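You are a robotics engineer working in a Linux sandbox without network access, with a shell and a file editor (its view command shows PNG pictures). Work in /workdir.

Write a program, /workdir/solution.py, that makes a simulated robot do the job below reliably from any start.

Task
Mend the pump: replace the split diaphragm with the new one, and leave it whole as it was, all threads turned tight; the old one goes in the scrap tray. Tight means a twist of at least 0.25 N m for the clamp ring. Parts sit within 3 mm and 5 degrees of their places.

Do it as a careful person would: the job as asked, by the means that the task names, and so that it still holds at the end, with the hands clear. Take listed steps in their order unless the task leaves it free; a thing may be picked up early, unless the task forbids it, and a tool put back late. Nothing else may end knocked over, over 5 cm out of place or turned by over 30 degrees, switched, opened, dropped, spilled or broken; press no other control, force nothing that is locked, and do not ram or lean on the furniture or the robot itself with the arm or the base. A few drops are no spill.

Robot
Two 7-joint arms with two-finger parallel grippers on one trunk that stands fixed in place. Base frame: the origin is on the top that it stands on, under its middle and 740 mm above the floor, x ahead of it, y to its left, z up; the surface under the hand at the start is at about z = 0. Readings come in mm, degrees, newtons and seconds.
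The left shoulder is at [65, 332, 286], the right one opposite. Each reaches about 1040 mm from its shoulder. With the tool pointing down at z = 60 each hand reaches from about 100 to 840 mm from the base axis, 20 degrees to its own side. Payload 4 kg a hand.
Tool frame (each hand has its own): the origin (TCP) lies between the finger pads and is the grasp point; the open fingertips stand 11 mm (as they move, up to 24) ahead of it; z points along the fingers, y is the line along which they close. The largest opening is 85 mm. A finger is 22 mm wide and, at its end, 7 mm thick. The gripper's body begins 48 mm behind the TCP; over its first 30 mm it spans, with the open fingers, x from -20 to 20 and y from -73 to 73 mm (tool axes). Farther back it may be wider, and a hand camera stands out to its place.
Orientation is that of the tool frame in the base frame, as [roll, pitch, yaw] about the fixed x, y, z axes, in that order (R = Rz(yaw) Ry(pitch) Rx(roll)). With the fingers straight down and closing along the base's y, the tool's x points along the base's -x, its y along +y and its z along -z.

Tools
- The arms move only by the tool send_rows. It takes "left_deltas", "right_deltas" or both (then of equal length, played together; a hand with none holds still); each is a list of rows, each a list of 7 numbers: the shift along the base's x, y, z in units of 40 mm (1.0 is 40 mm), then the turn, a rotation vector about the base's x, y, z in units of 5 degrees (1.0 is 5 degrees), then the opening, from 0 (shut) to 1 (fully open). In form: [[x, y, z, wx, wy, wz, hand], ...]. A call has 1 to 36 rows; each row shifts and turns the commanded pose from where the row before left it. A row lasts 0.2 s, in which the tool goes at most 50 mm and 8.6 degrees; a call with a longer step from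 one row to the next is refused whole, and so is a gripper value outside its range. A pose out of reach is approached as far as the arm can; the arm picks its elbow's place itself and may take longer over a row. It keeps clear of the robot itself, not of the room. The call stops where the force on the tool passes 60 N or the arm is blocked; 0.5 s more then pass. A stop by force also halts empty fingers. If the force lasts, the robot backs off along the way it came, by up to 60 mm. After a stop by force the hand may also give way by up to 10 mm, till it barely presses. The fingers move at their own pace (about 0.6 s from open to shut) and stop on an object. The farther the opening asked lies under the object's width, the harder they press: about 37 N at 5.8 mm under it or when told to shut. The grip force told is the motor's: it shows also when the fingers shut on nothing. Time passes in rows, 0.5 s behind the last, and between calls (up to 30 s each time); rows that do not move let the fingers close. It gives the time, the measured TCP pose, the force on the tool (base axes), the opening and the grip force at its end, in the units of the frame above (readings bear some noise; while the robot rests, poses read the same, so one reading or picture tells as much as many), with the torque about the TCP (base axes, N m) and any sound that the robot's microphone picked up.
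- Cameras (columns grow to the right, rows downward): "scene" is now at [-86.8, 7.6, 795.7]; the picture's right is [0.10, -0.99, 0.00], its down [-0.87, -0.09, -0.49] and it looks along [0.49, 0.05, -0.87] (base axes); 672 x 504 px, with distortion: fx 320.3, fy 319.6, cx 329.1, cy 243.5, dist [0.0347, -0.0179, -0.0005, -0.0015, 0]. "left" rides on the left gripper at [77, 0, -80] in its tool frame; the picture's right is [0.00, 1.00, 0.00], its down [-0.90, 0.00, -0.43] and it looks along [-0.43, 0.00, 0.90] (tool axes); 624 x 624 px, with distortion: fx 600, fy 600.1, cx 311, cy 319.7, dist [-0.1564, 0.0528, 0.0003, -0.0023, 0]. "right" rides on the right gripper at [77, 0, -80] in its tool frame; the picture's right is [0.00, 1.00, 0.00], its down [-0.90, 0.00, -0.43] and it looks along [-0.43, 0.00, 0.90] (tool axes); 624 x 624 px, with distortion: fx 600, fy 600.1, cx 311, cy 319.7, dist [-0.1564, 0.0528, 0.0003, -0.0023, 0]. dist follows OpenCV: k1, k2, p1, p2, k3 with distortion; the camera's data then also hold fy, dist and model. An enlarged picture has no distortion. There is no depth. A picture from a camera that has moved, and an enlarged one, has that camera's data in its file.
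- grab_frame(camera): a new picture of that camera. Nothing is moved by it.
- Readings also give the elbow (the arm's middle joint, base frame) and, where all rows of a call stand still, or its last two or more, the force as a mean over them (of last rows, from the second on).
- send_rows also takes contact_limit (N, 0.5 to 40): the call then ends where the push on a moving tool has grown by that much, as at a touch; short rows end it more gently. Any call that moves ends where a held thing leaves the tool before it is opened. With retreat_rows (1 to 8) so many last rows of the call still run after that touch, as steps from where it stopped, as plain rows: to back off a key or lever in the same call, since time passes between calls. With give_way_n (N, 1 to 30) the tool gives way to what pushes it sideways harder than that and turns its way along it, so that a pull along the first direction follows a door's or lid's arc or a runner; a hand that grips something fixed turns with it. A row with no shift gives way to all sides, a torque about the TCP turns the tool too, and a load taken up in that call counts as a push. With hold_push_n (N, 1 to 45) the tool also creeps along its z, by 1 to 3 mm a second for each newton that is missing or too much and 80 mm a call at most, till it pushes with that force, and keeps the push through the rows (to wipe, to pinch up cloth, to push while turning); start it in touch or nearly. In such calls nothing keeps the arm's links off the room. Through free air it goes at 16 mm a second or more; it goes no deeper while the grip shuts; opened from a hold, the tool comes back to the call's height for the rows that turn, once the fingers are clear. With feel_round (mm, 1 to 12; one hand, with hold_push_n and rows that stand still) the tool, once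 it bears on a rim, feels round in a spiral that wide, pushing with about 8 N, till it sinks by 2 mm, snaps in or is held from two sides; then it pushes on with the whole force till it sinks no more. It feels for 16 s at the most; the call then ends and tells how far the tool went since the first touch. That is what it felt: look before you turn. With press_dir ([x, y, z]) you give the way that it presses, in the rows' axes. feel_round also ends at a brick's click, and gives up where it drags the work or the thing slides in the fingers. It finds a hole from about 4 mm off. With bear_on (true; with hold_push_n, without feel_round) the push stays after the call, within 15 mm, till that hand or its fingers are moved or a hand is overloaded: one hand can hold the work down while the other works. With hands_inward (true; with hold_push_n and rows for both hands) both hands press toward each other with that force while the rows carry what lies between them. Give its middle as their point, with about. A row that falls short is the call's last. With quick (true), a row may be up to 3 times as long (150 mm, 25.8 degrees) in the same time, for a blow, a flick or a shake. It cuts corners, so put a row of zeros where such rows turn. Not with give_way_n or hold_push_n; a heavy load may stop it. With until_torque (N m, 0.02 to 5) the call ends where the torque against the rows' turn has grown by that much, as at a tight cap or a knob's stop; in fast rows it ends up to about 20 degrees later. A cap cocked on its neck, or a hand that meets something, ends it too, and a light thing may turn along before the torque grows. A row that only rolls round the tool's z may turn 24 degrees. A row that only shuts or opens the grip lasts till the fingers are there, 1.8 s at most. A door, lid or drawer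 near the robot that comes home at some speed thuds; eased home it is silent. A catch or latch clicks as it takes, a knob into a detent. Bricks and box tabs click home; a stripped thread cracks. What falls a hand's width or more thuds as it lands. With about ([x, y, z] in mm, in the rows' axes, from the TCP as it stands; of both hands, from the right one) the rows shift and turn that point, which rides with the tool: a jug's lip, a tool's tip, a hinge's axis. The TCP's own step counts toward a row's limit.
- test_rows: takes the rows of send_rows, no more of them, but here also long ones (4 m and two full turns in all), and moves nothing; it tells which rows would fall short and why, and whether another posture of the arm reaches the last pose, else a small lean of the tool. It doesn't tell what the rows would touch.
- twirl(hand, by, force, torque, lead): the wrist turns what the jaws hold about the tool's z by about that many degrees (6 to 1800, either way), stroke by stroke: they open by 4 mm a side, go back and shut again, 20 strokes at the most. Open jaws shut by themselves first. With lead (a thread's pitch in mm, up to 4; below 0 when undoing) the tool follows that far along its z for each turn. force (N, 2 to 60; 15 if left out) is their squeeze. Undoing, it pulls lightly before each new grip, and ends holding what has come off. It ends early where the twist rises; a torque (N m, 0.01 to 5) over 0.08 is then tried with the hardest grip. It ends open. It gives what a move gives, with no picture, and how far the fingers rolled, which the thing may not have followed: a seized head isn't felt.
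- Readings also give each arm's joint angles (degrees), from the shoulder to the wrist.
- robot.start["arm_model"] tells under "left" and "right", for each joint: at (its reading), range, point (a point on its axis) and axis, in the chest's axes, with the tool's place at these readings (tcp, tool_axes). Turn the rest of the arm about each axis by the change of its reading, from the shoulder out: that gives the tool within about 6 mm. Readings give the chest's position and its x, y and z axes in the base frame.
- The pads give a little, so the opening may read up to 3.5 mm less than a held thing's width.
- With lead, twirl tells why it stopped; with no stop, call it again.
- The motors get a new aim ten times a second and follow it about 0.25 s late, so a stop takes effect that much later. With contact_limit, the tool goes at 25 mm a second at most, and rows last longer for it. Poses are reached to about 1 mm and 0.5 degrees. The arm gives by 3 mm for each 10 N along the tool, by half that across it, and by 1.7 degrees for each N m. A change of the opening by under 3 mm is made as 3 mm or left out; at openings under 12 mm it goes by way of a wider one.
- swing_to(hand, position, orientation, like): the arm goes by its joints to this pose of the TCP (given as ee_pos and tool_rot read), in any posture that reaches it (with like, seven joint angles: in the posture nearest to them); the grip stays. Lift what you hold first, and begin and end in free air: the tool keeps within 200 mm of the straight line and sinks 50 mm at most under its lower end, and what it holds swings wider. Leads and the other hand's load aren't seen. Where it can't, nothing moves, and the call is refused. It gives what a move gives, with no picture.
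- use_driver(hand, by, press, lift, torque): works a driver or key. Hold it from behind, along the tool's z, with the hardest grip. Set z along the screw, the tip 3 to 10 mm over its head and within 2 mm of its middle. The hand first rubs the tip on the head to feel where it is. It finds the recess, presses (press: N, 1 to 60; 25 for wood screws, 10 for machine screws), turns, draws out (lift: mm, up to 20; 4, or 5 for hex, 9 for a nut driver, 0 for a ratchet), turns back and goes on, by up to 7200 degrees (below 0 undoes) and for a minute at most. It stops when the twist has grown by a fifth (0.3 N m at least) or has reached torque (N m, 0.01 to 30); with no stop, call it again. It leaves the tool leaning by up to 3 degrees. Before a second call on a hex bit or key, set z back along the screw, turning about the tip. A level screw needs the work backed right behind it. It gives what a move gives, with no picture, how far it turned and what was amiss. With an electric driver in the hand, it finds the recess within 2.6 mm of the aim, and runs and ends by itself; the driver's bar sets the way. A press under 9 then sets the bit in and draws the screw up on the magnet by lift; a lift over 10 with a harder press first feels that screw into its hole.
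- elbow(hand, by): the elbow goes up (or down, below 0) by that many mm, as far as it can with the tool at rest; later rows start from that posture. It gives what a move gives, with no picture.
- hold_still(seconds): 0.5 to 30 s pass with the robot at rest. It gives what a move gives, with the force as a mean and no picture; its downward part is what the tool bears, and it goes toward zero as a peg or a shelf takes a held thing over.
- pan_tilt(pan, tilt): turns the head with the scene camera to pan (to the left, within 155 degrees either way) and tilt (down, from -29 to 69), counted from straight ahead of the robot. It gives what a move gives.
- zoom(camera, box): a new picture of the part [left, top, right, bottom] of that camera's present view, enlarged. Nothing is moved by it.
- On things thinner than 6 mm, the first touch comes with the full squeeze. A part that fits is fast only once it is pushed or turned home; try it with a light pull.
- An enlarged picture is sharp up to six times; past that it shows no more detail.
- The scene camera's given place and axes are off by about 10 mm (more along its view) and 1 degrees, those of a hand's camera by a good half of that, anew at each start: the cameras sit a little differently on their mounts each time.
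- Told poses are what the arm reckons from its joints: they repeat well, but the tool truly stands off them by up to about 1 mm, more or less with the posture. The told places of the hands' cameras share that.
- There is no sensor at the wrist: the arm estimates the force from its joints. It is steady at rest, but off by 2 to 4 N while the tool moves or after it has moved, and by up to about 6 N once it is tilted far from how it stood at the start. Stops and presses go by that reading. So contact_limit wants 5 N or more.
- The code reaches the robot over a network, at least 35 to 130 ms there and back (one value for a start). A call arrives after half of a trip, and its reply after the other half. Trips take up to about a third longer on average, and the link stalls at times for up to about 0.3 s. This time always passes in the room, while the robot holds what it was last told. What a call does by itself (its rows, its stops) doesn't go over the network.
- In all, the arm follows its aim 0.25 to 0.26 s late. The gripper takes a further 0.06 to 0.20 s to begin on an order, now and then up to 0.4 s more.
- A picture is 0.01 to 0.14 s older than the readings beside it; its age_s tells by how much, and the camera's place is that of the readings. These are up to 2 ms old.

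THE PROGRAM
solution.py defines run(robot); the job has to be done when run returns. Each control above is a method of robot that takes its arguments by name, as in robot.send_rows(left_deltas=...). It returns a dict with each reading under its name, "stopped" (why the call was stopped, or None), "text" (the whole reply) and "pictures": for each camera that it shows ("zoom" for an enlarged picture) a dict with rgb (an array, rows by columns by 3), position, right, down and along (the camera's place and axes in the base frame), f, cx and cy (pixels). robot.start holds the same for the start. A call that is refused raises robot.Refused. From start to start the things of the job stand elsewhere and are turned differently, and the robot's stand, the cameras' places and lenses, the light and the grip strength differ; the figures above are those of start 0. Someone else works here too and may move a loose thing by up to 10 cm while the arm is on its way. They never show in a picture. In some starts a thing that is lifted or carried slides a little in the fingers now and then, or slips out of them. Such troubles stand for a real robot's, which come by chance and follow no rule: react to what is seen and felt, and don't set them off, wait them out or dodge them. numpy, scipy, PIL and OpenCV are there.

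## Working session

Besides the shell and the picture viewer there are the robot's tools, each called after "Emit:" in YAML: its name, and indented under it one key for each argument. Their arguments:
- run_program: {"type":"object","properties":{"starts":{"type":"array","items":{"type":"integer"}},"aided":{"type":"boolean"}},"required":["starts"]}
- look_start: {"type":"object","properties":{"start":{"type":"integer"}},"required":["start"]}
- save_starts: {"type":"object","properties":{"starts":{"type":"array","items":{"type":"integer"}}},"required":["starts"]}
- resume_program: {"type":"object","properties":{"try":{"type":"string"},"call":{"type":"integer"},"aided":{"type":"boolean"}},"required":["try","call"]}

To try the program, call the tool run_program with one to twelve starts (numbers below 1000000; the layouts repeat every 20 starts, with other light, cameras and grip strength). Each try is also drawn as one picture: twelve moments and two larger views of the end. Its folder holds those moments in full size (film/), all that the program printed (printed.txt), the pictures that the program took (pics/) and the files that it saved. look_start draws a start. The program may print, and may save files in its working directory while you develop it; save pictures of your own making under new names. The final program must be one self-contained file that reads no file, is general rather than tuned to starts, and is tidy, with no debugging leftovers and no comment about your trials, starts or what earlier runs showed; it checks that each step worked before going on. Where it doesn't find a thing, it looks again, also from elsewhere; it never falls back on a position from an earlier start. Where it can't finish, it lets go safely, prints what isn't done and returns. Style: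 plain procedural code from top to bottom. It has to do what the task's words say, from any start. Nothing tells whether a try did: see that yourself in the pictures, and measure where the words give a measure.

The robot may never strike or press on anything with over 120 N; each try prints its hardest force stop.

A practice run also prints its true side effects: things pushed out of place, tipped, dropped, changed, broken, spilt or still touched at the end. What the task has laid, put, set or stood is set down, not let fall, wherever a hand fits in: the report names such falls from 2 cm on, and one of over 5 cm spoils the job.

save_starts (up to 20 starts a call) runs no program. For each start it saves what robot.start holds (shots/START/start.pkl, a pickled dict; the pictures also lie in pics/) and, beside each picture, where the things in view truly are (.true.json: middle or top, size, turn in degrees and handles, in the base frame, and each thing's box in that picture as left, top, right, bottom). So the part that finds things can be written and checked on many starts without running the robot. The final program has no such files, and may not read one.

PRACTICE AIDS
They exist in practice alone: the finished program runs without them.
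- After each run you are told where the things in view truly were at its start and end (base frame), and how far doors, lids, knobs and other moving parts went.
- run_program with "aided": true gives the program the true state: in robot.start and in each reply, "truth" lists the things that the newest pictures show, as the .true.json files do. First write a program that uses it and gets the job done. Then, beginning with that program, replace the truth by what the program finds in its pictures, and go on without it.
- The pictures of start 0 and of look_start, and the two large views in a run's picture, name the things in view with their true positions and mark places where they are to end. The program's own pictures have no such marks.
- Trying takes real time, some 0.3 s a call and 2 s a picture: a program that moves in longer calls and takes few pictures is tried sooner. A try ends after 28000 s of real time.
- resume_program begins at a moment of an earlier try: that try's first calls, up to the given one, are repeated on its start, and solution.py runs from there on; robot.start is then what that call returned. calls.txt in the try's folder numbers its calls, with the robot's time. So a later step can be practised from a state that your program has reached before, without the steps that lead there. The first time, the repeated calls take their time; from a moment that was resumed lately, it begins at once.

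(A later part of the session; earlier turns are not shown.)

Emit:
run_program:
  starts: [30,37,26,20,31,28,32,39]
  aided: true

```text
start 30: the program ran to its end; ended at 262 s after 116 calls; force stops 0; side effects: none; picture: runs/020_start30/film.png
truly, at the start (base frame, mm): new diaphragm middle [240.0, -89.0, 10.0], turned 113.0 degrees; pump head middle [270.0, 50.0, 123.0], turned -90.0 degrees; clamp ring middle [270.0, 50.0, 101.0], turned -90.0 degrees; scrap tray inside top [300.0, 320.0, 4.0], turned -90.0 degrees; pump leaflet middle [498.0, 151.0, 133.0], turned -83.0 degrees; scrap tray middle [300.0, 320.0, 13.0], turned -90.0 degrees
truly, at the end (base frame, mm): new diaphragm middle [240.0, -89.0, 10.0], turned 113.0 degrees; valve block middle [141.0, 40.0, 12.0], turned -61.0 degrees; pump head middle [330.0, -129.0, 23.0], turned -90.0 degrees; clamp ring middle [141.0, -70.0, 9.0], turned 11.0 degrees; split diaphragm middle [200.0, -170.0, 10.0], turned -30.0 degrees; scrap tray inside top [300.0, 320.0, 4.0], turned -90.0 degrees
Stopped: the scrap tray was not found. Not done: lay the split diaphragm in the scrap tray; put in the new diaphragm; put in the valve block; put in the pump head; put in the clamp ring; tighten the clamp ring.
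calls 116 pics 16 clock 262.4 real 235

start 37: the program ran to its end; ended at 243 s after 114 calls; force stops 0; side effects: pump diaphragm split on the floor; picture: runs/020_start37/film.png
truly, at the start (base frame, mm): new diaphragm middle [274.0, -25.0, 10.0], turned 134.0 degrees; pump head middle [270.0, -150.0, 123.0], turned -90.0 degrees; clamp ring middle [270.0, -150.0, 101.0], turned -90.0 degrees; scrap tray inside top [300.0, 120.0, 4.0], turned -90.0 degrees; pump leaflet middle [544.0, -43.0, 133.0], turned -89.0 degrees; scrap tray middle [300.0, 120.0, 13.0], turned -90.0 degrees
truly, at the end (base frame, mm): new diaphragm middle [274.0, -25.0, 10.0], turned 134.0 degrees; valve block middle [180.0, 59.0, 12.0], turned -91.0 degrees; pump head middle [151.0, -40.0, 23.0], turned -114.0 degrees; clamp ring middle [130.0, -150.0, 9.0], turned 7.0 degrees; split diaphragm middle [469.0, -2130.0, -729.0], turned -68.0 degrees; scrap tray inside top [300.0, 120.0, 4.0], turned -90.0 degrees
Stopped: the split diaphragm was not found. Not done: lay the split diaphragm in the scrap tray; put in the new diaphragm; put in the valve block; put in the pump head; put in the clamp ring; tighten the clamp ring.
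calls 114 pics 18 clock 242.9 real 225

start 26: the program ran to its end; ended at 538 s after 235 calls; force stops 0; side effects: none; picture: runs/020_start26/film.png
truly, at the start (base frame, mm): new diaphragm middle [627.0, 426.0, 10.0], turned 64.0 degrees; pump head middle [481.0, 509.0, 123.0], turned 45.0 degrees; clamp ring middle [481.0, 509.0, 101.0], turned 45.0 degrees; scrap tray inside top [269.0, 339.0, 4.0], turned 45.0 degrees; pump leaflet middle [405.0, 689.0, 133.0], turned 48.0 degrees; scrap tray middle [269.0, 339.0, 13.0], turned 45.0 degrees
truly, at the end (base frame, mm): new diaphragm middle [656.0, 503.0, 10.0], turned -151.0 degrees; valve block middle [626.0, 354.0, 12.0], turned 127.0 degrees; pump head middle [506.0, 358.0, 23.0], turned 31.0 degrees; clamp ring middle [611.0, 589.0, 9.0], turned 160.0 degrees; split diaphragm middle [276.0, 329.0, 14.0], turned 15.0 degrees; scrap tray inside top [269.0, 339.0, 4.0], turned 45.0 degrees; pump leaflet middle [405.0, 689.0, 133.0], turned 48.0 degrees
Stopped: there is no free place for the new diaphragm. Not done: put in the new diaphragm; put in the valve block; put in the pump head; put in the clamp ring; tighten the clamp ring.
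calls 235 pics 31 clock 537.6 real 465

start 20: the program ran to its end; ended at 523 s after 222 calls; force stops 0; side effects: none; picture: runs/020_start20/film.png
truly, at the start (base frame, mm): new diaphragm middle [320.0, -156.0, 10.0], turned -177.0 degrees; pump head middle [320.0, 100.0, 123.0], turned -90.0 degrees; clamp ring middle [320.0, 100.0, 101.0], turned -90.0 degrees; scrap tray inside top [350.0, 370.0, 4.0], turned -90.0 degrees; pump leaflet middle [517.0, 11.0, 133.0], turned -106.0 degrees; scrap tray middle [350.0, 370.0, 13.0], turned -90.0 degrees
truly, at the end (base frame, mm): pump head middle [320.0, 100.0, 123.0], turned 90.0 degrees; clamp ring middle [320.0, 100.0, 101.0], turned 21.0 degrees; split diaphragm middle [351.0, 371.0, 14.0], turned 3.0 degrees; scrap tray inside top [350.0, 370.0, 4.0], turned -90.0 degrees; pump leaflet middle [517.0, 11.0, 133.0], turned -106.0 degrees; scrap tray middle [350.0, 370.0, 13.0], turned -90.0 degrees
The pump is mended.
calls 222 pics 35 clock 522.8 real 469

start 31: the program ran to its end; ended at 499 s after 223 calls; force stops 0; side effects: none; picture: runs/020_start31/film.png
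truly, at the start (base frame, mm): new diaphragm middle [286.0, -243.0, 10.0], turned 57.0 degrees; pump head middle [220.0, -100.0, 123.0], turned -90.0 degrees; clamp ring middle [220.0, -100.0, 101.0], turned -90.0 degrees; scrap tray inside top [250.0, 170.0, 4.0], turned -90.0 degrees; pump leaflet middle [471.0, 3.0, 133.0], turned -77.0 degrees
truly, at the end (base frame, mm): pump head middle [220.0, -100.0, 123.0], turned -90.0 degrees; clamp ring middle [220.0, -100.0, 101.0], turned -1.0 degrees; split diaphragm middle [263.0, 169.0, 14.0], turned -54.0 degrees; scrap tray inside top [250.0, 170.0, 4.0], turned -90.0 degrees; pump leaflet middle [471.0, 3.0, 133.0], turned -77.0 degrees; scrap tray middle [250.0, 170.0, 13.0], turned -90.0 degrees
The pump is mended.
calls 223 pics 35 clock 498.8 real 453

start 28: the program ran to its end; ended at 289 s after 124 calls; force stops 0; side effects: none; picture: runs/020_start28/film.png
truly, at the start (base frame, mm): new diaphragm middle [408.0, -165.0, 10.0], turned -68.0 degrees; pump head middle [270.0, -150.0, 123.0], turned -90.0 degrees; clamp ring middle [270.0, -150.0, 101.0], turned -90.0 degrees; scrap tray inside top [300.0, 120.0, 4.0], turned -90.0 degrees; pump leaflet middle [568.0, -210.0, 133.0], turned -88.0 degrees; scrap tray middle [300.0, 120.0, 13.0], turned -90.0 degrees
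truly, at the end (base frame, mm): new diaphragm middle [408.0, -165.0, 10.0], turned -68.0 degrees; valve block middle [333.0, -27.0, 12.0], turned 145.0 degrees; pump head middle [153.0, -41.0, 23.0], turned -104.0 degrees; clamp ring middle [129.0, -152.0, 9.0], turned 9.0 degrees; split diaphragm middle [420.0, 80.0, 10.0], turned 2.0 degrees; scrap tray inside top [300.0, 120.0, 4.0], turned -90.0 degrees; scrap tray middle [300.0, 120.0, 13.0], turned -90.0 degrees; pump leaflet middle [568.0, -210.0, 133.0], turned -88.0 degrees
Stopped: the scrap tray was not found. Not done: lay the split diaphragm in the scrap tray; put in the new diaphragm; put in the valve block; put in the pump head; put in the clamp ring; tighten the clamp ring.
calls 124 pics 20 clock 288.8 real 258

start 32: the program ran to its end; ended at 318 s after 139 calls; force stops 0; side effects: none; picture: runs/020_start32/film.png
truly, at the start (base frame, mm): new diaphragm middle [216.0, -127.0, 10.0], turned 44.0 degrees; pump head middle [220.0, 0.0, 123.0], turned -90.0 degrees; clamp ring middle [220.0, 0.0, 101.0], turned -90.0 degrees; scrap tray inside top [250.0, 270.0, 4.0], turned -90.0 degrees; pump leaflet middle [494.0, -37.0, 133.0], turned -93.0 degrees; scrap tray middle [250.0, 270.0, 13.0], turned -90.0 degrees
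truly, at the end (base frame, mm): new diaphragm middle [216.0, -127.0, 10.0], turned 44.0 degrees; valve block middle [29.0, 160.0, 12.0], turned -27.0 degrees; pump head middle [290.0, 130.0, 23.0], turned -86.0 degrees; clamp ring middle [139.0, 140.0, 9.0], turned 51.0 degrees; split diaphragm middle [300.0, -119.0, 10.0], turned -174.0 degrees; scrap tray inside top [250.0, 270.0, 4.0], turned -90.0 degrees; pump leaflet middle [494.0, -37.0, 133.0], turned -93.0 degrees
Stopped: the scrap tray was not found. Not done: lay the split diaphragm in the scrap tray; put in the new diaphragm; put in the valve block; put in the pump head; put in the clamp ring; tighten the clamp ring.
calls 139 pics 30 clock 318.5 real 292

start 39: the program ran to its end; ended at 165 s after 62 calls; force stops 0; side effects: none; picture: runs/020_start39/film.png
truly, at the start (base frame, mm): new diaphragm middle [336.0, -155.0, 10.0], turned -42.0 degrees; pump head middle [220.0, -100.0, 123.0], turned -90.0 degrees; clamp ring middle [220.0, -100.0, 101.0], turned -90.0 degrees; scrap tray inside top [250.0, 170.0, 4.0], turned -90.0 degrees; pump leaflet middle [500.0, 18.0, 133.0], turned -92.0 degrees; scrap tray middle [250.0, 170.0, 13.0], turned -90.0 degrees
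truly, at the end (base frame, mm): 
Stopped: the clamp ring was not found. Not done: take off the clamp ring; take off the pump head; take off the valve block; lay the split diaphragm in the scrap tray; put in the new diaphragm; put in the valve block; put in the pump head; put in the clamp ring; tighten the clamp ring.
calls 62 pics 10 clock 165.2 real 155
```

```bash
cd /workdir; for s in 30 39 26; do echo == $s; grep -v turn_ring runs/020_start$s/dev.txt | grep -A9 -m1 -E 'dev (no)?drop' | cut -c1-200; tail -7 runs/020_start$s/dev.txt | cut -c1-200; done
```

```text
== 30
[dev nodrop] split diaphragm [  70.  -160.    75.     0.6  -83.5] the arm was stopped on its way: fell short
   ! 91 send_rows ["left hand out of reach, approached as far as the arm can: row 7 (row 7: the arm would meet the robot's body; short by 8.0 mm and 0.0 degrees)"]
[91|13] look_closely scrap tray FAILED
   ! 92 send_rows ["left hand out of reach, approached as far as the arm can: row 1 (row 1: the arm would meet the robot's body; short by 13.0 mm and 0.0 degrees)"]
   ! 93 send_rows ["left hand out of reach, approached as far as the arm can: row 1 (row 1: the arm would meet the robot's body; short by 22.0 mm and 0.0 degrees)"]
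   ! 95 send_rows ["left hand out of reach, approached as far as the arm can: row 1 (row 1: the arm would meet the robot's body; short by 22.0 mm and 0.0 degrees)"]
   ! 96 send_rows ["left hand out of reach, approached as far as the arm can: row 1 (row 1: the arm would meet the robot's body; short by 22.0 mm and 0.0 degrees)"]
   ! 97 send_rows ["left hand out of reach, approached as far as the arm can: row 1 (row 1: the arm would meet the robot's body; short by 22.0 mm and 0.0 degrees)"]
   ! 99 send_rows ["left hand out of reach, approached as far as the arm can: row 1 (row 1: the arm would meet the robot's body; short by 22.0 mm and 0.0 degrees)"]
   ! 100 send_rows ["left hand out of reach, approached as far as the arm can: row 1 (row 1: the arm would meet the robot's body; short by 22.0 mm and 0.0 degrees)"]
   ! 106 send_rows ["left hand out of reach, approached as far as the arm can: row 1 (row 1: the arm would meet the robot's body; short by 22.0 mm and 0.0 degrees)"]
   ! 107 send_rows ["left hand out of reach, approached as far as the arm can: row 1 (row 1: the arm would meet the robot's body; short by 22.0 mm and 0.0 degrees)"]
Stopped: the scrap tray was not found. Not done: lay the split diaphragm in the scrap tray; put in the new diaphragm; put in the valve block; put in the pump head; put in the clamp ring; tighten the c
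[108|15] lower split diaphragm False foot [-115.6 -155.2  169.1] F [ 1.  -1.1 -1. ] at [-0.3 -0.5]
[111|15] lower split diaphragm True foot [ -69.5 -219.1    0.2] F [0.2 1.4 0.5] at [ 0.2 -0.1]
[113|15] set_down True pose [ 200.5 -170.    32.4    0.1    0.2] j [  43.4   57.1  -59.3   87.2   51.7   66.2 -113.2] model [-74.8  46.9   0.   90.5  -0.3  42.6  74.6]
calls 116 pics 16 clock 262.4 real 235
== 39
[dev drop] clamp ring tip [120.  110.   75.  202.9 -70. ] False
Stopped: the clamp ring was not found. Not done: take off the clamp ring; take off the pump head; take off the valve block; lay the split diaphragm in the scrap tray; put in the new diaphragm; put in 
calls 62 pics 10 clock 165.2 real 155
[31|7] turn_ring 240  aim [116.6 176.1] M -0.05 F [-0.9 -0.6  2.3] j7 58.3
[37|7] turn_ring 240  aim [117.9 176.1] M 0.0 F [-0.1 -1.6  0.7] j7 58.7
[43|7] turn_ring 240  aim [119.2 176.1] M -0.04 F [ 0.3 -2.2 -1.6] j7 59.4
[49|7] turn_ring 240  aim [120.5 176.1] M 0.02 F [ 1.1 -2.4  0.9] j7 60.4
[dev drop] clamp ring tip [120.  110.   75.  202.9 -70. ] False
Stopped: the clamp ring was not found. Not done: take off the clamp ring; take off the pump head; take off the valve block; lay the split diaphragm in the scrap tray; put in the new diaphragm; put in 
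calls 62 pics 10 clock 165.2 real 155
== 26
[dev drop] valve block tip [620.  310.   75.   87.7 -83.4] False
[87|13] locate valve block [624.5 353.6   0. ] tilt 0 fit 0.86 m1.0 | err [-1.5 -0.4 -0.5] spin 0.3 T tilt 0 z 0.0 yaw 127.0
[89|14] locate split diaphragm [479.5 508.5  88. ] tilt 0 fit -1.00 m-1.0 | err [-1.5 -0.5  0. ] spin 0.0 T tilt 0 z 88.0 yaw 45.0
[92|14] grasp split diaphragm True aim [479.5 508.5 120.   30.    0. ] gap 9.6 29.5
[95|15] locate scrap tray [267.6 338.1   0. ] tilt 0 fit 0.74 m0.0 | err [-1.4 -0.9  0. ] spin -0.2 T tilt 0 z 0.0 yaw 45.0
[97|15] lower split diaphragm True foot [-205.  -179.3    7.1] F [ 0.5 -1.   0.3] at [-0.1 -0.4]
[99|15] set_down True pose [278.8 329.6  38.4  -0.7   7.7] j [  0.2  18.6   0.2 136.3   0.   32.8   0.7] model [ -0.7  28.8   0.  141.6   0.   17.4  -0. ]
[102|16] locate split diaphragm [273.7 330.1   4. ] tilt 0 fit 1.00 m0.0 | err [-2.3  1.1 -0. ] spin 0.0 T tilt 0 z 4.0 yaw 15.0
[106|18] locate new diaphragm [625.6 425.    0. ] tilt 0 fit 1.00 m0.0 | err [-1.4 -1.   0. ] spin 0.0 T tilt 0 z 0.0 yaw 64.0
[109|18] grasp new diaphragm True aim [625.6 425.   32.   12.1   0. ] gap 9.9 29.4
[226|30] lower new diaphragm False foot [ -98.5 -244.9    0.4] F [-0.7  0.4  1.8] at [ 0.1 -0.2]
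[227|30] set_down False pose [383.  278.   62.4  77.1  12.8] j [ -8.1  24.3  -7.  123.6 -16.   36.6 -61.9] model [  2.2  29.5   0.  126.8 -25.7  29.5  51.8]
Stopped: there is no free place for the new diaphragm. Not done: put in the new diaphragm; put in the valve block; put in the pump head; put in the clamp ring; tighten the clamp ring.
[228|30] lower new diaphragm False foot [ -98.2 -245.1   45. ] F [ 1.3 -0.3  1.4] at [ 0.3 -0.4]
[230|30] lower new diaphragm True foot [180.7 -17.9  -2.9] F [-0.7 -0.6  1.9] at [ 0.2 -0.2]
[232|30] set_down True pose [650.7 520.7  48.1 104.9  32. ] j [-35.4  62.2  -1.4  51.9 -29.2  79.1 -61.2] model [ 32.6  63.5   0.   57.8 -32.   72.4  58.7]
calls 235 pics 31 clock 537.6 real 465
```

```bash
cd /workdir && wc -l src/*.py && cat src/a_head.py && cat src/d_move.py
```

```text
   90 src/a_head.py
  171 src/b_see.py
  183 src/c_fit.py
  259 src/d_move.py
  158 src/e_survey.py
  571 src/f_job.py
    3 src/x_cal.py
   97 src/z_dev.py
 1532 total
"""Mend the pump: take it apart, swap the diaphragm, and put it together again.

One arm does the job and the other is drawn out of its way. Lengths are in mm and angles
in degrees, in the base frame. A pose of the hand is [x, y, z, heading, lean]: the heading
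is the side that its camera is on, and the lean tips the wrist toward that side. A part is
told by its foot (the middle of its underside) and its turn.
"""
import cv2
import numpy as np
from scipy import ndimage
from scipy.optimize import least_squares
from scipy.spatial.transform import Rotation

RING, HEAD, BLOCK, TRAY = 'clamp ring', 'pump head', 'valve block', 'scrap tray'
OLD, NEW = 'split diaphragm', 'new diaphragm'

# pieces: convex solids, each spanned by level circles (radius, height, x, y); bore: circles
# that one sees through; marks: dark spots on top; period: the turn after which it looks the same.
# width: between the pads; opening: to pass the fingers round it; hold: the TCP above the foot.
# rim: where along its axis a tipped part is pinched.
# seat, entry: the foot's height when it is home in the pump, and when it begins to go in.
DIAPHRAGM = dict(pieces=[[(20.3, 0), (20.3, 3)], [(6, 0), (6, 20)]], bore=[], marks=[], period=0,
                 radius=20.5, height=20, width=12, opening=19, hold=32, rim=1.5, seat=88, entry=100)
PARTS = {
    RING: dict(pieces=[[(29, 0), (29, 17), (28.6, 18)]], bore=[(21.8, 18), (21.8, 13), (25.4, 0)], marks=[], period=0,
               radius=29, height=18, width=58, opening=74, hold=22, rim=9, seat=98.6, entry=146),
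    HEAD: dict(pieces=[[(24, 0), (24, 4.7)], [(21.1, 0), (21.1, 23.5), (20, 25.2)]]
               + [[(4.8, 20, x), (4.8, 43, x), (4.3, 46, x)] for x in (-10.5, 10.5)],
               bore=[], marks=[(10.5, 0, 46), (-10.5, 0, 46)], period=180,
               radius=24, height=46, width=42, opening=62, hold=29, rim=7, seat=100, entry=115),
    BLOCK: dict(pieces=[[(20.5, 0), (20.5, 8)], [(17.5, 0), (17.5, 21), (16.5, 23)]], bore=[],
                marks=[(10.5 * np.cos(a), 10.5 * np.sin(a), 23) for a in np.radians(range(0, 360, 72))], period=72,
                radius=20.5, height=23, width=35, opening=55, hold=33.5, rim=8, seat=92, entry=108),
    OLD: DIAPHRAGM,
    NEW: DIAPHRAGM,
    TRAY: dict(pieces=[[(radius, height, x, y) for radius, height in ((7, 0), (10, 23), (9, 26))
                        for x in (-55, 55) for y in (-40, 40)]],
               bore=[], marks=[], period=180, radius=78, height=26),
}
TRAY_FLOOR = 4
BORE_RADIUS, BORE_RIM = 21.5, 100
BOLTS = np.array([(x, y, 10) for x in (-54, 54) for y in (-39, 39)], float)
THREAD_PITCH = 2
RING_TIGHT_FOOT = 92
TIGHT_TORQUE = 0.25
LEAFLET_HALF_WIDTH, LEAFLET_DEPTH, LEAFLET_TOP, LEAFLET_LEAN = 210, 193, 265, np.radians(30)

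SHOULDERS = {'left': np.array([65, 332, 286]), 'right': np.array([65, -332, 286])}
UPPER_ARM, FOREARM, WRIST_LENGTH = 420.8, 314.3, 309.5
REACH = (255, 705)
MOST_TWIST = 145
LEANS = (-60, 32)
STROKE = 120
TRIES = 8

arm = {}    # the working hand: its side, aim, opening, last reading and camera mount
world = {}  # what has been found: pump, leaflet, wall, bare bench
parts = {}  # each part's foot and turn where it was last seen


class GiveUp(Exception):
    """The job can't go on; the text tells why."""


# ---------------------------------------------------------------- geometry

def unit(angle):
    return np.array([np.cos(np.radians(angle)), np.sin(np.radians(angle))])


def angle_of(vector):
    return np.degrees(np.arctan2(vector[1], vector[0]))


def wrap(angle, period=360):
    return (angle + period / 2) % period - period / 2


def about_z(angle):
    return Rotation.from_euler('z', angle, degrees=True)


def circle(radius, height, x=0, y=0):
    return np.column_stack([unit(np.arange(0, 360, 7.5)).T * radius + [x, y], np.full(48, height)])


def distance(a, b):
    return np.linalg.norm(np.asarray(a)[..., :2] - np.asarray(b)[..., :2], axis=-1)


# ---------------------------------------------------------------- the arm's reach and the room

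def tool_turn(pose):
    pose = np.asarray(pose)
    return Rotation.from_euler('ZYX', np.stack([pose[..., 3], pose[..., 4], np.full(pose.shape[:-1], 180)], -1), degrees=True)


def drawn_back(pose, by):
    """The pose moved back along the fingers."""
    return np.r_[pose[:3] - tool_turn(pose).apply([0, 0, by]), pose[3:]]


def raised(pose, by):
    return pose + [0, 0, by, 0, 0]


def bearing(place):
    """The direction of a place from the shoulder; the hand's twist is its heading less this."""
    return angle_of((np.asarray(place)[..., :2] - SHOULDERS[arm['side']][:2]).T)


def wrist_of(poses):
    """The wrist, counted from the shoulder."""
    return poses[..., :3] - tool_turn(poses).apply([0, 0, WRIST_LENGTH]) - SHOULDERS[arm['side']]


def joint_angles(pose):
    """The right arm's angles at the pose, with the elbow in the upright plane through shoulder and wrist."""
    wrist = wrist_of(pose)
    span = np.linalg.norm(wrist)
    elbow = np.arccos((span ** 2 - UPPER_ARM ** 2 - FOREARM ** 2) / (2 * UPPER_ARM * FOREARM))
    shoulder = np.arccos(wrist[2] / span) - np.arcsin(FOREARM / span * np.sin(elbow))
    forearm = about_z(angle_of(wrist)) * Rotation.from_euler('y', shoulder + elbow)
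    across, _, along = (forearm.inv() * tool_turn(pose)).as_matrix().T
    roll, bend = angle_of(along), np.degrees(np.arccos(along[2]))
    twist = angle_of(Rotation.from_euler('ZY', [roll, bend], degrees=True).inv().apply(-across) * [1, -1, 1])
    return np.array([angle_of(wrist), np.degrees(shoulder), 0, np.degrees(elbow), roll, bend, twist])


def reachable(pose):
    wrist, twist = wrist_of(pose), pose[3] - bearing(pose)
    if not (REACH[0] <= np.linalg.norm(wrist) <= REACH[1] and np.linalg.norm(wrist[:2]) > 205 and abs(twist) <= MOST_TWIST):
        return False
    roll, bend, last = joint_angles(pose)[4:]
    return abs(roll) < 100 and min(20, abs(pose[4])) < bend < 110 and abs(twist + wrap(last - twist)) < MOST_TWIST + 10


def posts(skip):
    """What stands on the bench, as upright cylinders [x, y, radius, top]."""
    found = [[0, 0, 75, 900]] + [[*shoulder[:2], 65, 200] for shoulder in SHOULDERS.values()]
    found += [[*world['pump'], radius, top] for radius, top in ((55, 28), (40, 50), (28, 100))]
    found += [[*place, 90, 900] for place in world.get('parked', [])]
    if 'yaw' in world:
        plate = about_z(world['yaw']).apply([(x, y, 0) for x in (-50, -25, 0, 25, 50) for y in (-35, 35)])
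        found += [[*(world['pump'] + point[:2]), 19, 10] for point in plate]
    for name, part in parts.items():
        if name in skip or name == arm.get('held') or part.get('lost'):
            continue
        if name == TRAY:
            rim = [(x, y, 0) for x in np.linspace(-60, 60, 9) for y in np.linspace(-45, 45, 7) if abs(x) == 60 or abs(y) == 45]
            found += [[*point[:2], 8, PARTS[TRAY]['height']] for point in part['turn'].apply(rim) + part['foot']]
        else:
            points = points_of(name, part['foot'], part['turn'])
            middle = middle_of(name, part['foot'], part['turn'])
            found.append([*middle[:2], distance(points, middle).max(), points[:, 2].max()])
    return np.array(found)


def room_at(points, skip=()):
    """How far points are at least from everything but the bench's top."""
    things = posts(skip)
    room = np.maximum(distance(points[..., None, :], things) - things[:, 2], points[..., 2:] - things[:, 3]).min(-1)
    if world.get('leaflet') is not None:
        offset = points[..., :2] - world['leaflet'][:2]
        across, back, up = offset @ unit(world['leaflet'][2]), offset @ unit(world['leaflet'][2] + 90), points[..., 2]
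        before_face = up * np.sin(LEAFLET_LEAN) - back * np.cos(LEAFLET_LEAN)
        outside = np.max([abs(across) - LEAFLET_HALF_WIDTH, before_face, back - LEAFLET_DEPTH, up - LEAFLET_TOP], 0)
        normals, limits = world['wall']
        room = np.min([room, outside - 15, (limits - points[..., :2] @ normals).min(-1) - 20], 0)
    return room


def hand_room(poses, opening, skip=()):
    """The least room round the hand and its load, taken as balls, at each pose."""
    side = opening / 2
    balls = [(0, 0, -65, 30), (77, 0, -85, 24), (0, 0, -130, 55), (55, 0, -150, 45), (0, 0, -220, 55), (0, 0, -310, 60)]
    for sign in (-1, 1):
        balls += [(0, sign * (side + 3), 12, 13), (0, sign * (side + 12), -20, 18), (0, sign * (side / 2 + 28), -58, 26)]
    if arm.get('held'):
        balls.append((*middle_of(arm['held'], arm['load_foot'], arm['load_turn']), PARTS[arm['held']]['radius'] + 6))
    balls = np.array(balls, float)
    poses = np.atleast_2d(poses)
    points = poses[:, None, :3] + np.einsum('pij,bj->pbi', tool_turn(poses).as_matrix(), balls[:, :3])
    return (room_at(points, skip) - balls[:, 3]).min(1)


# ---------------------------------------------------------------- moving

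def reading(name):
    return np.array(arm['reply'][arm['side'] + '_' + name], float)


def measured_turn():
    return Rotation.from_euler('xyz', reading('tool_rot'), degrees=True)


def measured_pose(heading_near):
    along, closing = measured_turn().as_matrix().T[[2, 1]]
    heading = heading_near + wrap(angle_of(closing) + 90 - heading_near)
    return np.r_[reading('ee_pos'), heading, np.degrees(np.arctan2(-along[:2] @ unit(heading), -along[2]))]


def reset_aim(heading_near):
    arm.update(aim=measured_pose(heading_near), turn=measured_turn())


def take_arm(side, reply):
    """Make this the arm that the moves go to."""
    arm.update(side=side, reply=reply, held=None, mount=np.zeros(6))
    twist = reading('joint angles')[6] * (1 if side == 'right' else -1)
    arm['opening'] = min(85, float(reading('finger_gap')))
    reset_aim(bearing(reading('ee_pos')) + twist)


def follow(robot, corners, step=40, turn_step=8, **options):
    """Go through the poses in straight lines. Returns why the arm stopped early, or None."""
    path = [arm['aim']]
    if (arm['turn'].inv() * tool_turn(arm['aim'])).magnitude() > np.radians(0.4):
        path.append(arm['aim'])
    for corner in corners:
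        change = corner - path[-1]
        count = max(1, np.linalg.norm(change[:3]) / step, np.linalg.norm(change[3:]) / turn_step)
        path += list(np.linspace(path[-1], corner, int(np.ceil(count)) + 1)[1:])
    for first in range(0, len(path) - 1, 36):
        stretch = np.round(path[first:first + 37], 1)  # the robot rounds each row's pose like this
        turns = [arm['turn']] + list(tool_turn(stretch[1:]))
        rows = [[*(stretch[k + 1, :3] - stretch[k, :3]) / 40, *(turns[k + 1] * turns[k].inv()).as_rotvec(degrees=True) / 5,
                 arm['opening'] / 85] for k in range(len(stretch) - 1)]
        arm['reply'] = robot.send_rows(**{arm['side'] + '_deltas': np.array(rows).tolist()}, **options)
        stopped = arm['reply']['stopped']
        if not stopped and np.linalg.norm(reading('ee_pos') - stretch[-1, :3]) > 15:
            stopped = 'fell short'
        if stopped:
            passed = np.linspace(stretch[:-1], stretch[1:], 40).reshape(-1, 5)
            arm['aim'] = min(passed, key=lambda pose: np.linalg.norm(pose[:3] - reading('ee_pos'))
                             + abs(wrap(pose[3] - angle_of(measured_turn().apply([0, 1, 0])) - 90)))
        else:
            arm['aim'] = stretch[-1]
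        arm['turn'] = tool_turn(arm['aim'])
        if stopped:
            if np.linalg.norm(reading('ee_pos') - arm['aim'][:3]) > 4:
                reset_aim(arm['aim'][3])
            return stopped
    return None


def untwist_arm(robot):
    """Bring the elbow into the upright plane through shoulder and hand, far from the joints' ends."""
    pose = np.r_[arm['aim'][:2], max(arm['aim'][2], 330), arm['aim'][3], 0]
    twist = np.clip(pose[3] - bearing(pose), -135, 135)
    pose[3] = bearing(pose) + twist
    if abs(reading('joint angles')[2]) < 30 or np.linalg.norm(wrist_of(pose)) > REACH[1]:
        return
    follow(robot, [np.r_[pose[:3], arm['aim'][3], 0]])
    like = joint_angles(pose) * (1 if arm['side'] == 'right' else np.array([-1, 1, -1, 1, -1, 1, -1]))
    try:
        arm['reply'] = robot.swing_to(hand=arm['side'], position=pose[:3].tolist(), like=like.tolist(),
                                      orientation=tool_turn(pose).as_euler('xyz', degrees=True).tolist())
    except robot.Refused:
        return
    reset_aim(pose[3])


def set_opening(robot, opening):
    arm['opening'] = float(np.clip(opening, 0, 85))
    follow(robot, [arm['aim']] * 2)


def level_route(start, goal, height):
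    """Poses from over the start to over the goal that bend round the shoulder where they must."""
    route = np.linspace(start, goal, int(distance(start, goal) / 35 + np.linalg.norm(goal[3:] - start[3:]) / 7.5) + 2)
    route[:, 2] = height
    twists = np.linspace(start[3] - bearing(start), goal[3] - bearing(goal), len(route))
    wrists = wrist_of(route)
    out = np.linalg.norm(wrists[:, :2], axis=1)
    farthest = np.sqrt(np.maximum((REACH[1] + 10) ** 2 - wrists[:, 2] ** 2, 300 ** 2))
    allowed = np.clip(out, min(REACH[0], out[0], out[-1]), farthest)
    route[:, :2] += wrists[:, :2] * (allowed / out - 1)[:, None]
    route[:, 3] = bearing(route) + twists
    return route


def free_route(start, goal, least_height):
    """The lowest level route with room to spare: straight, else with the hand upright, else by way of the pump."""
    twist = (start[3] - bearing(start) + goal[3] - bearing(goal)) / 2
    over_pump = np.r_[world['pump'], 0, bearing(world['pump']) + twist, 0]
    upright = [start * [1, 1, 1, 1, 0], goal * [1, 1, 1, 1, 0]]
    for least_room in (10, -5):
        for stops in ([], upright, [upright[0], over_pump, upright[1]]):
            for height in max(start[2], goal[2], least_height) + np.arange(0, 300, 15):
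                route = np.vstack([level_route(a, b, height) for a, b in zip([start] + stops, stops + [goal])])
                if hand_room(route, reading('finger_gap')).min() > least_room:
                    return route
    raise GiveUp('there is no free way for the hand')


def travel(robot, goal, least_height=0):
    """Go to the pose through free air, as low as is clear. False if a load was lost on the way."""
    if arm['held'] and abs(goal[4] - arm['aim'][4]) > 15:
        least_height = 80
    route = free_route(arm['aim'], goal, least_height)
    stopped = follow(robot, [route[0], *route, route[-1], goal], step=30 if arm['held'] else 40)
    askew = np.degrees((measured_turn().inv() * tool_turn(goal)).magnitude())
    if not stopped and (np.linalg.norm(reading('ee_pos') - goal[:3]) > 1.5 or askew > 0.8):
        reset_aim(goal[3])
        stopped = follow(robot, [goal])
    if arm['held'] and not still_held():
        return False
    if stopped:
        raise GiveUp('the arm was stopped on its way: ' + stopped)
    return True


def still_held():
    """Whether the fingers still stand at the load's width; if not, note where it was lost."""
    name = arm['held']
    if name and reading('finger_gap') < arm['gap'] - 4:
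        foot, turn = load_pose()
        parts[name] = dict(foot=foot * [1, 1, 0], turn=about_z(spin_of(turn)), lost=True)
        arm['held'] = None
    return arm['held'] is not None


def load_pose():
    """Foot and turn of what the hand holds."""
    return reading('ee_pos') + measured_turn().apply(arm['load_foot']), measured_turn() * arm['load_turn']


def note_load(foot, turn):
    arm.update(load_foot=measured_turn().inv().apply(foot - reading('ee_pos')), load_turn=measured_turn().inv() * turn)


def look(robot):
    """A view from the working hand's camera, with the pixels that its fingers cover."""
    view = mounted(make_view(robot.grab_frame(camera=arm['side'])['pictures'][arm['side']]), arm['mount'])
    gap = reading('finger_gap')
    tip = np.interp(gap, [20, 42, 58, 85], [24.5, 22.6, 19.8, 12])
    fingers = np.zeros(view['light'].shape, np.uint8)
    for sign in (-1, 1):
        corners = [(x, sign * (gap / 2 + y), z) for x in (-12, 12) for y, z in ((-0.5, tip), (9, tip), (-0.5, -25), (32, -25))]
        pixels = project(view, reading('ee_pos') + measured_turn().apply(corners))
        cv2.fillConvexPoly(fingers, cv2.convexHull(pixels.astype(np.int32)), 1)
    return dict(view, fingers=fingers > 0, masks={name: mask & (fingers == 0) for name, mask in view['masks'].items()})


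def look_around(robot, camera='scene'):
    return make_view(robot.grab_frame(camera=camera)['pictures'][camera])
```

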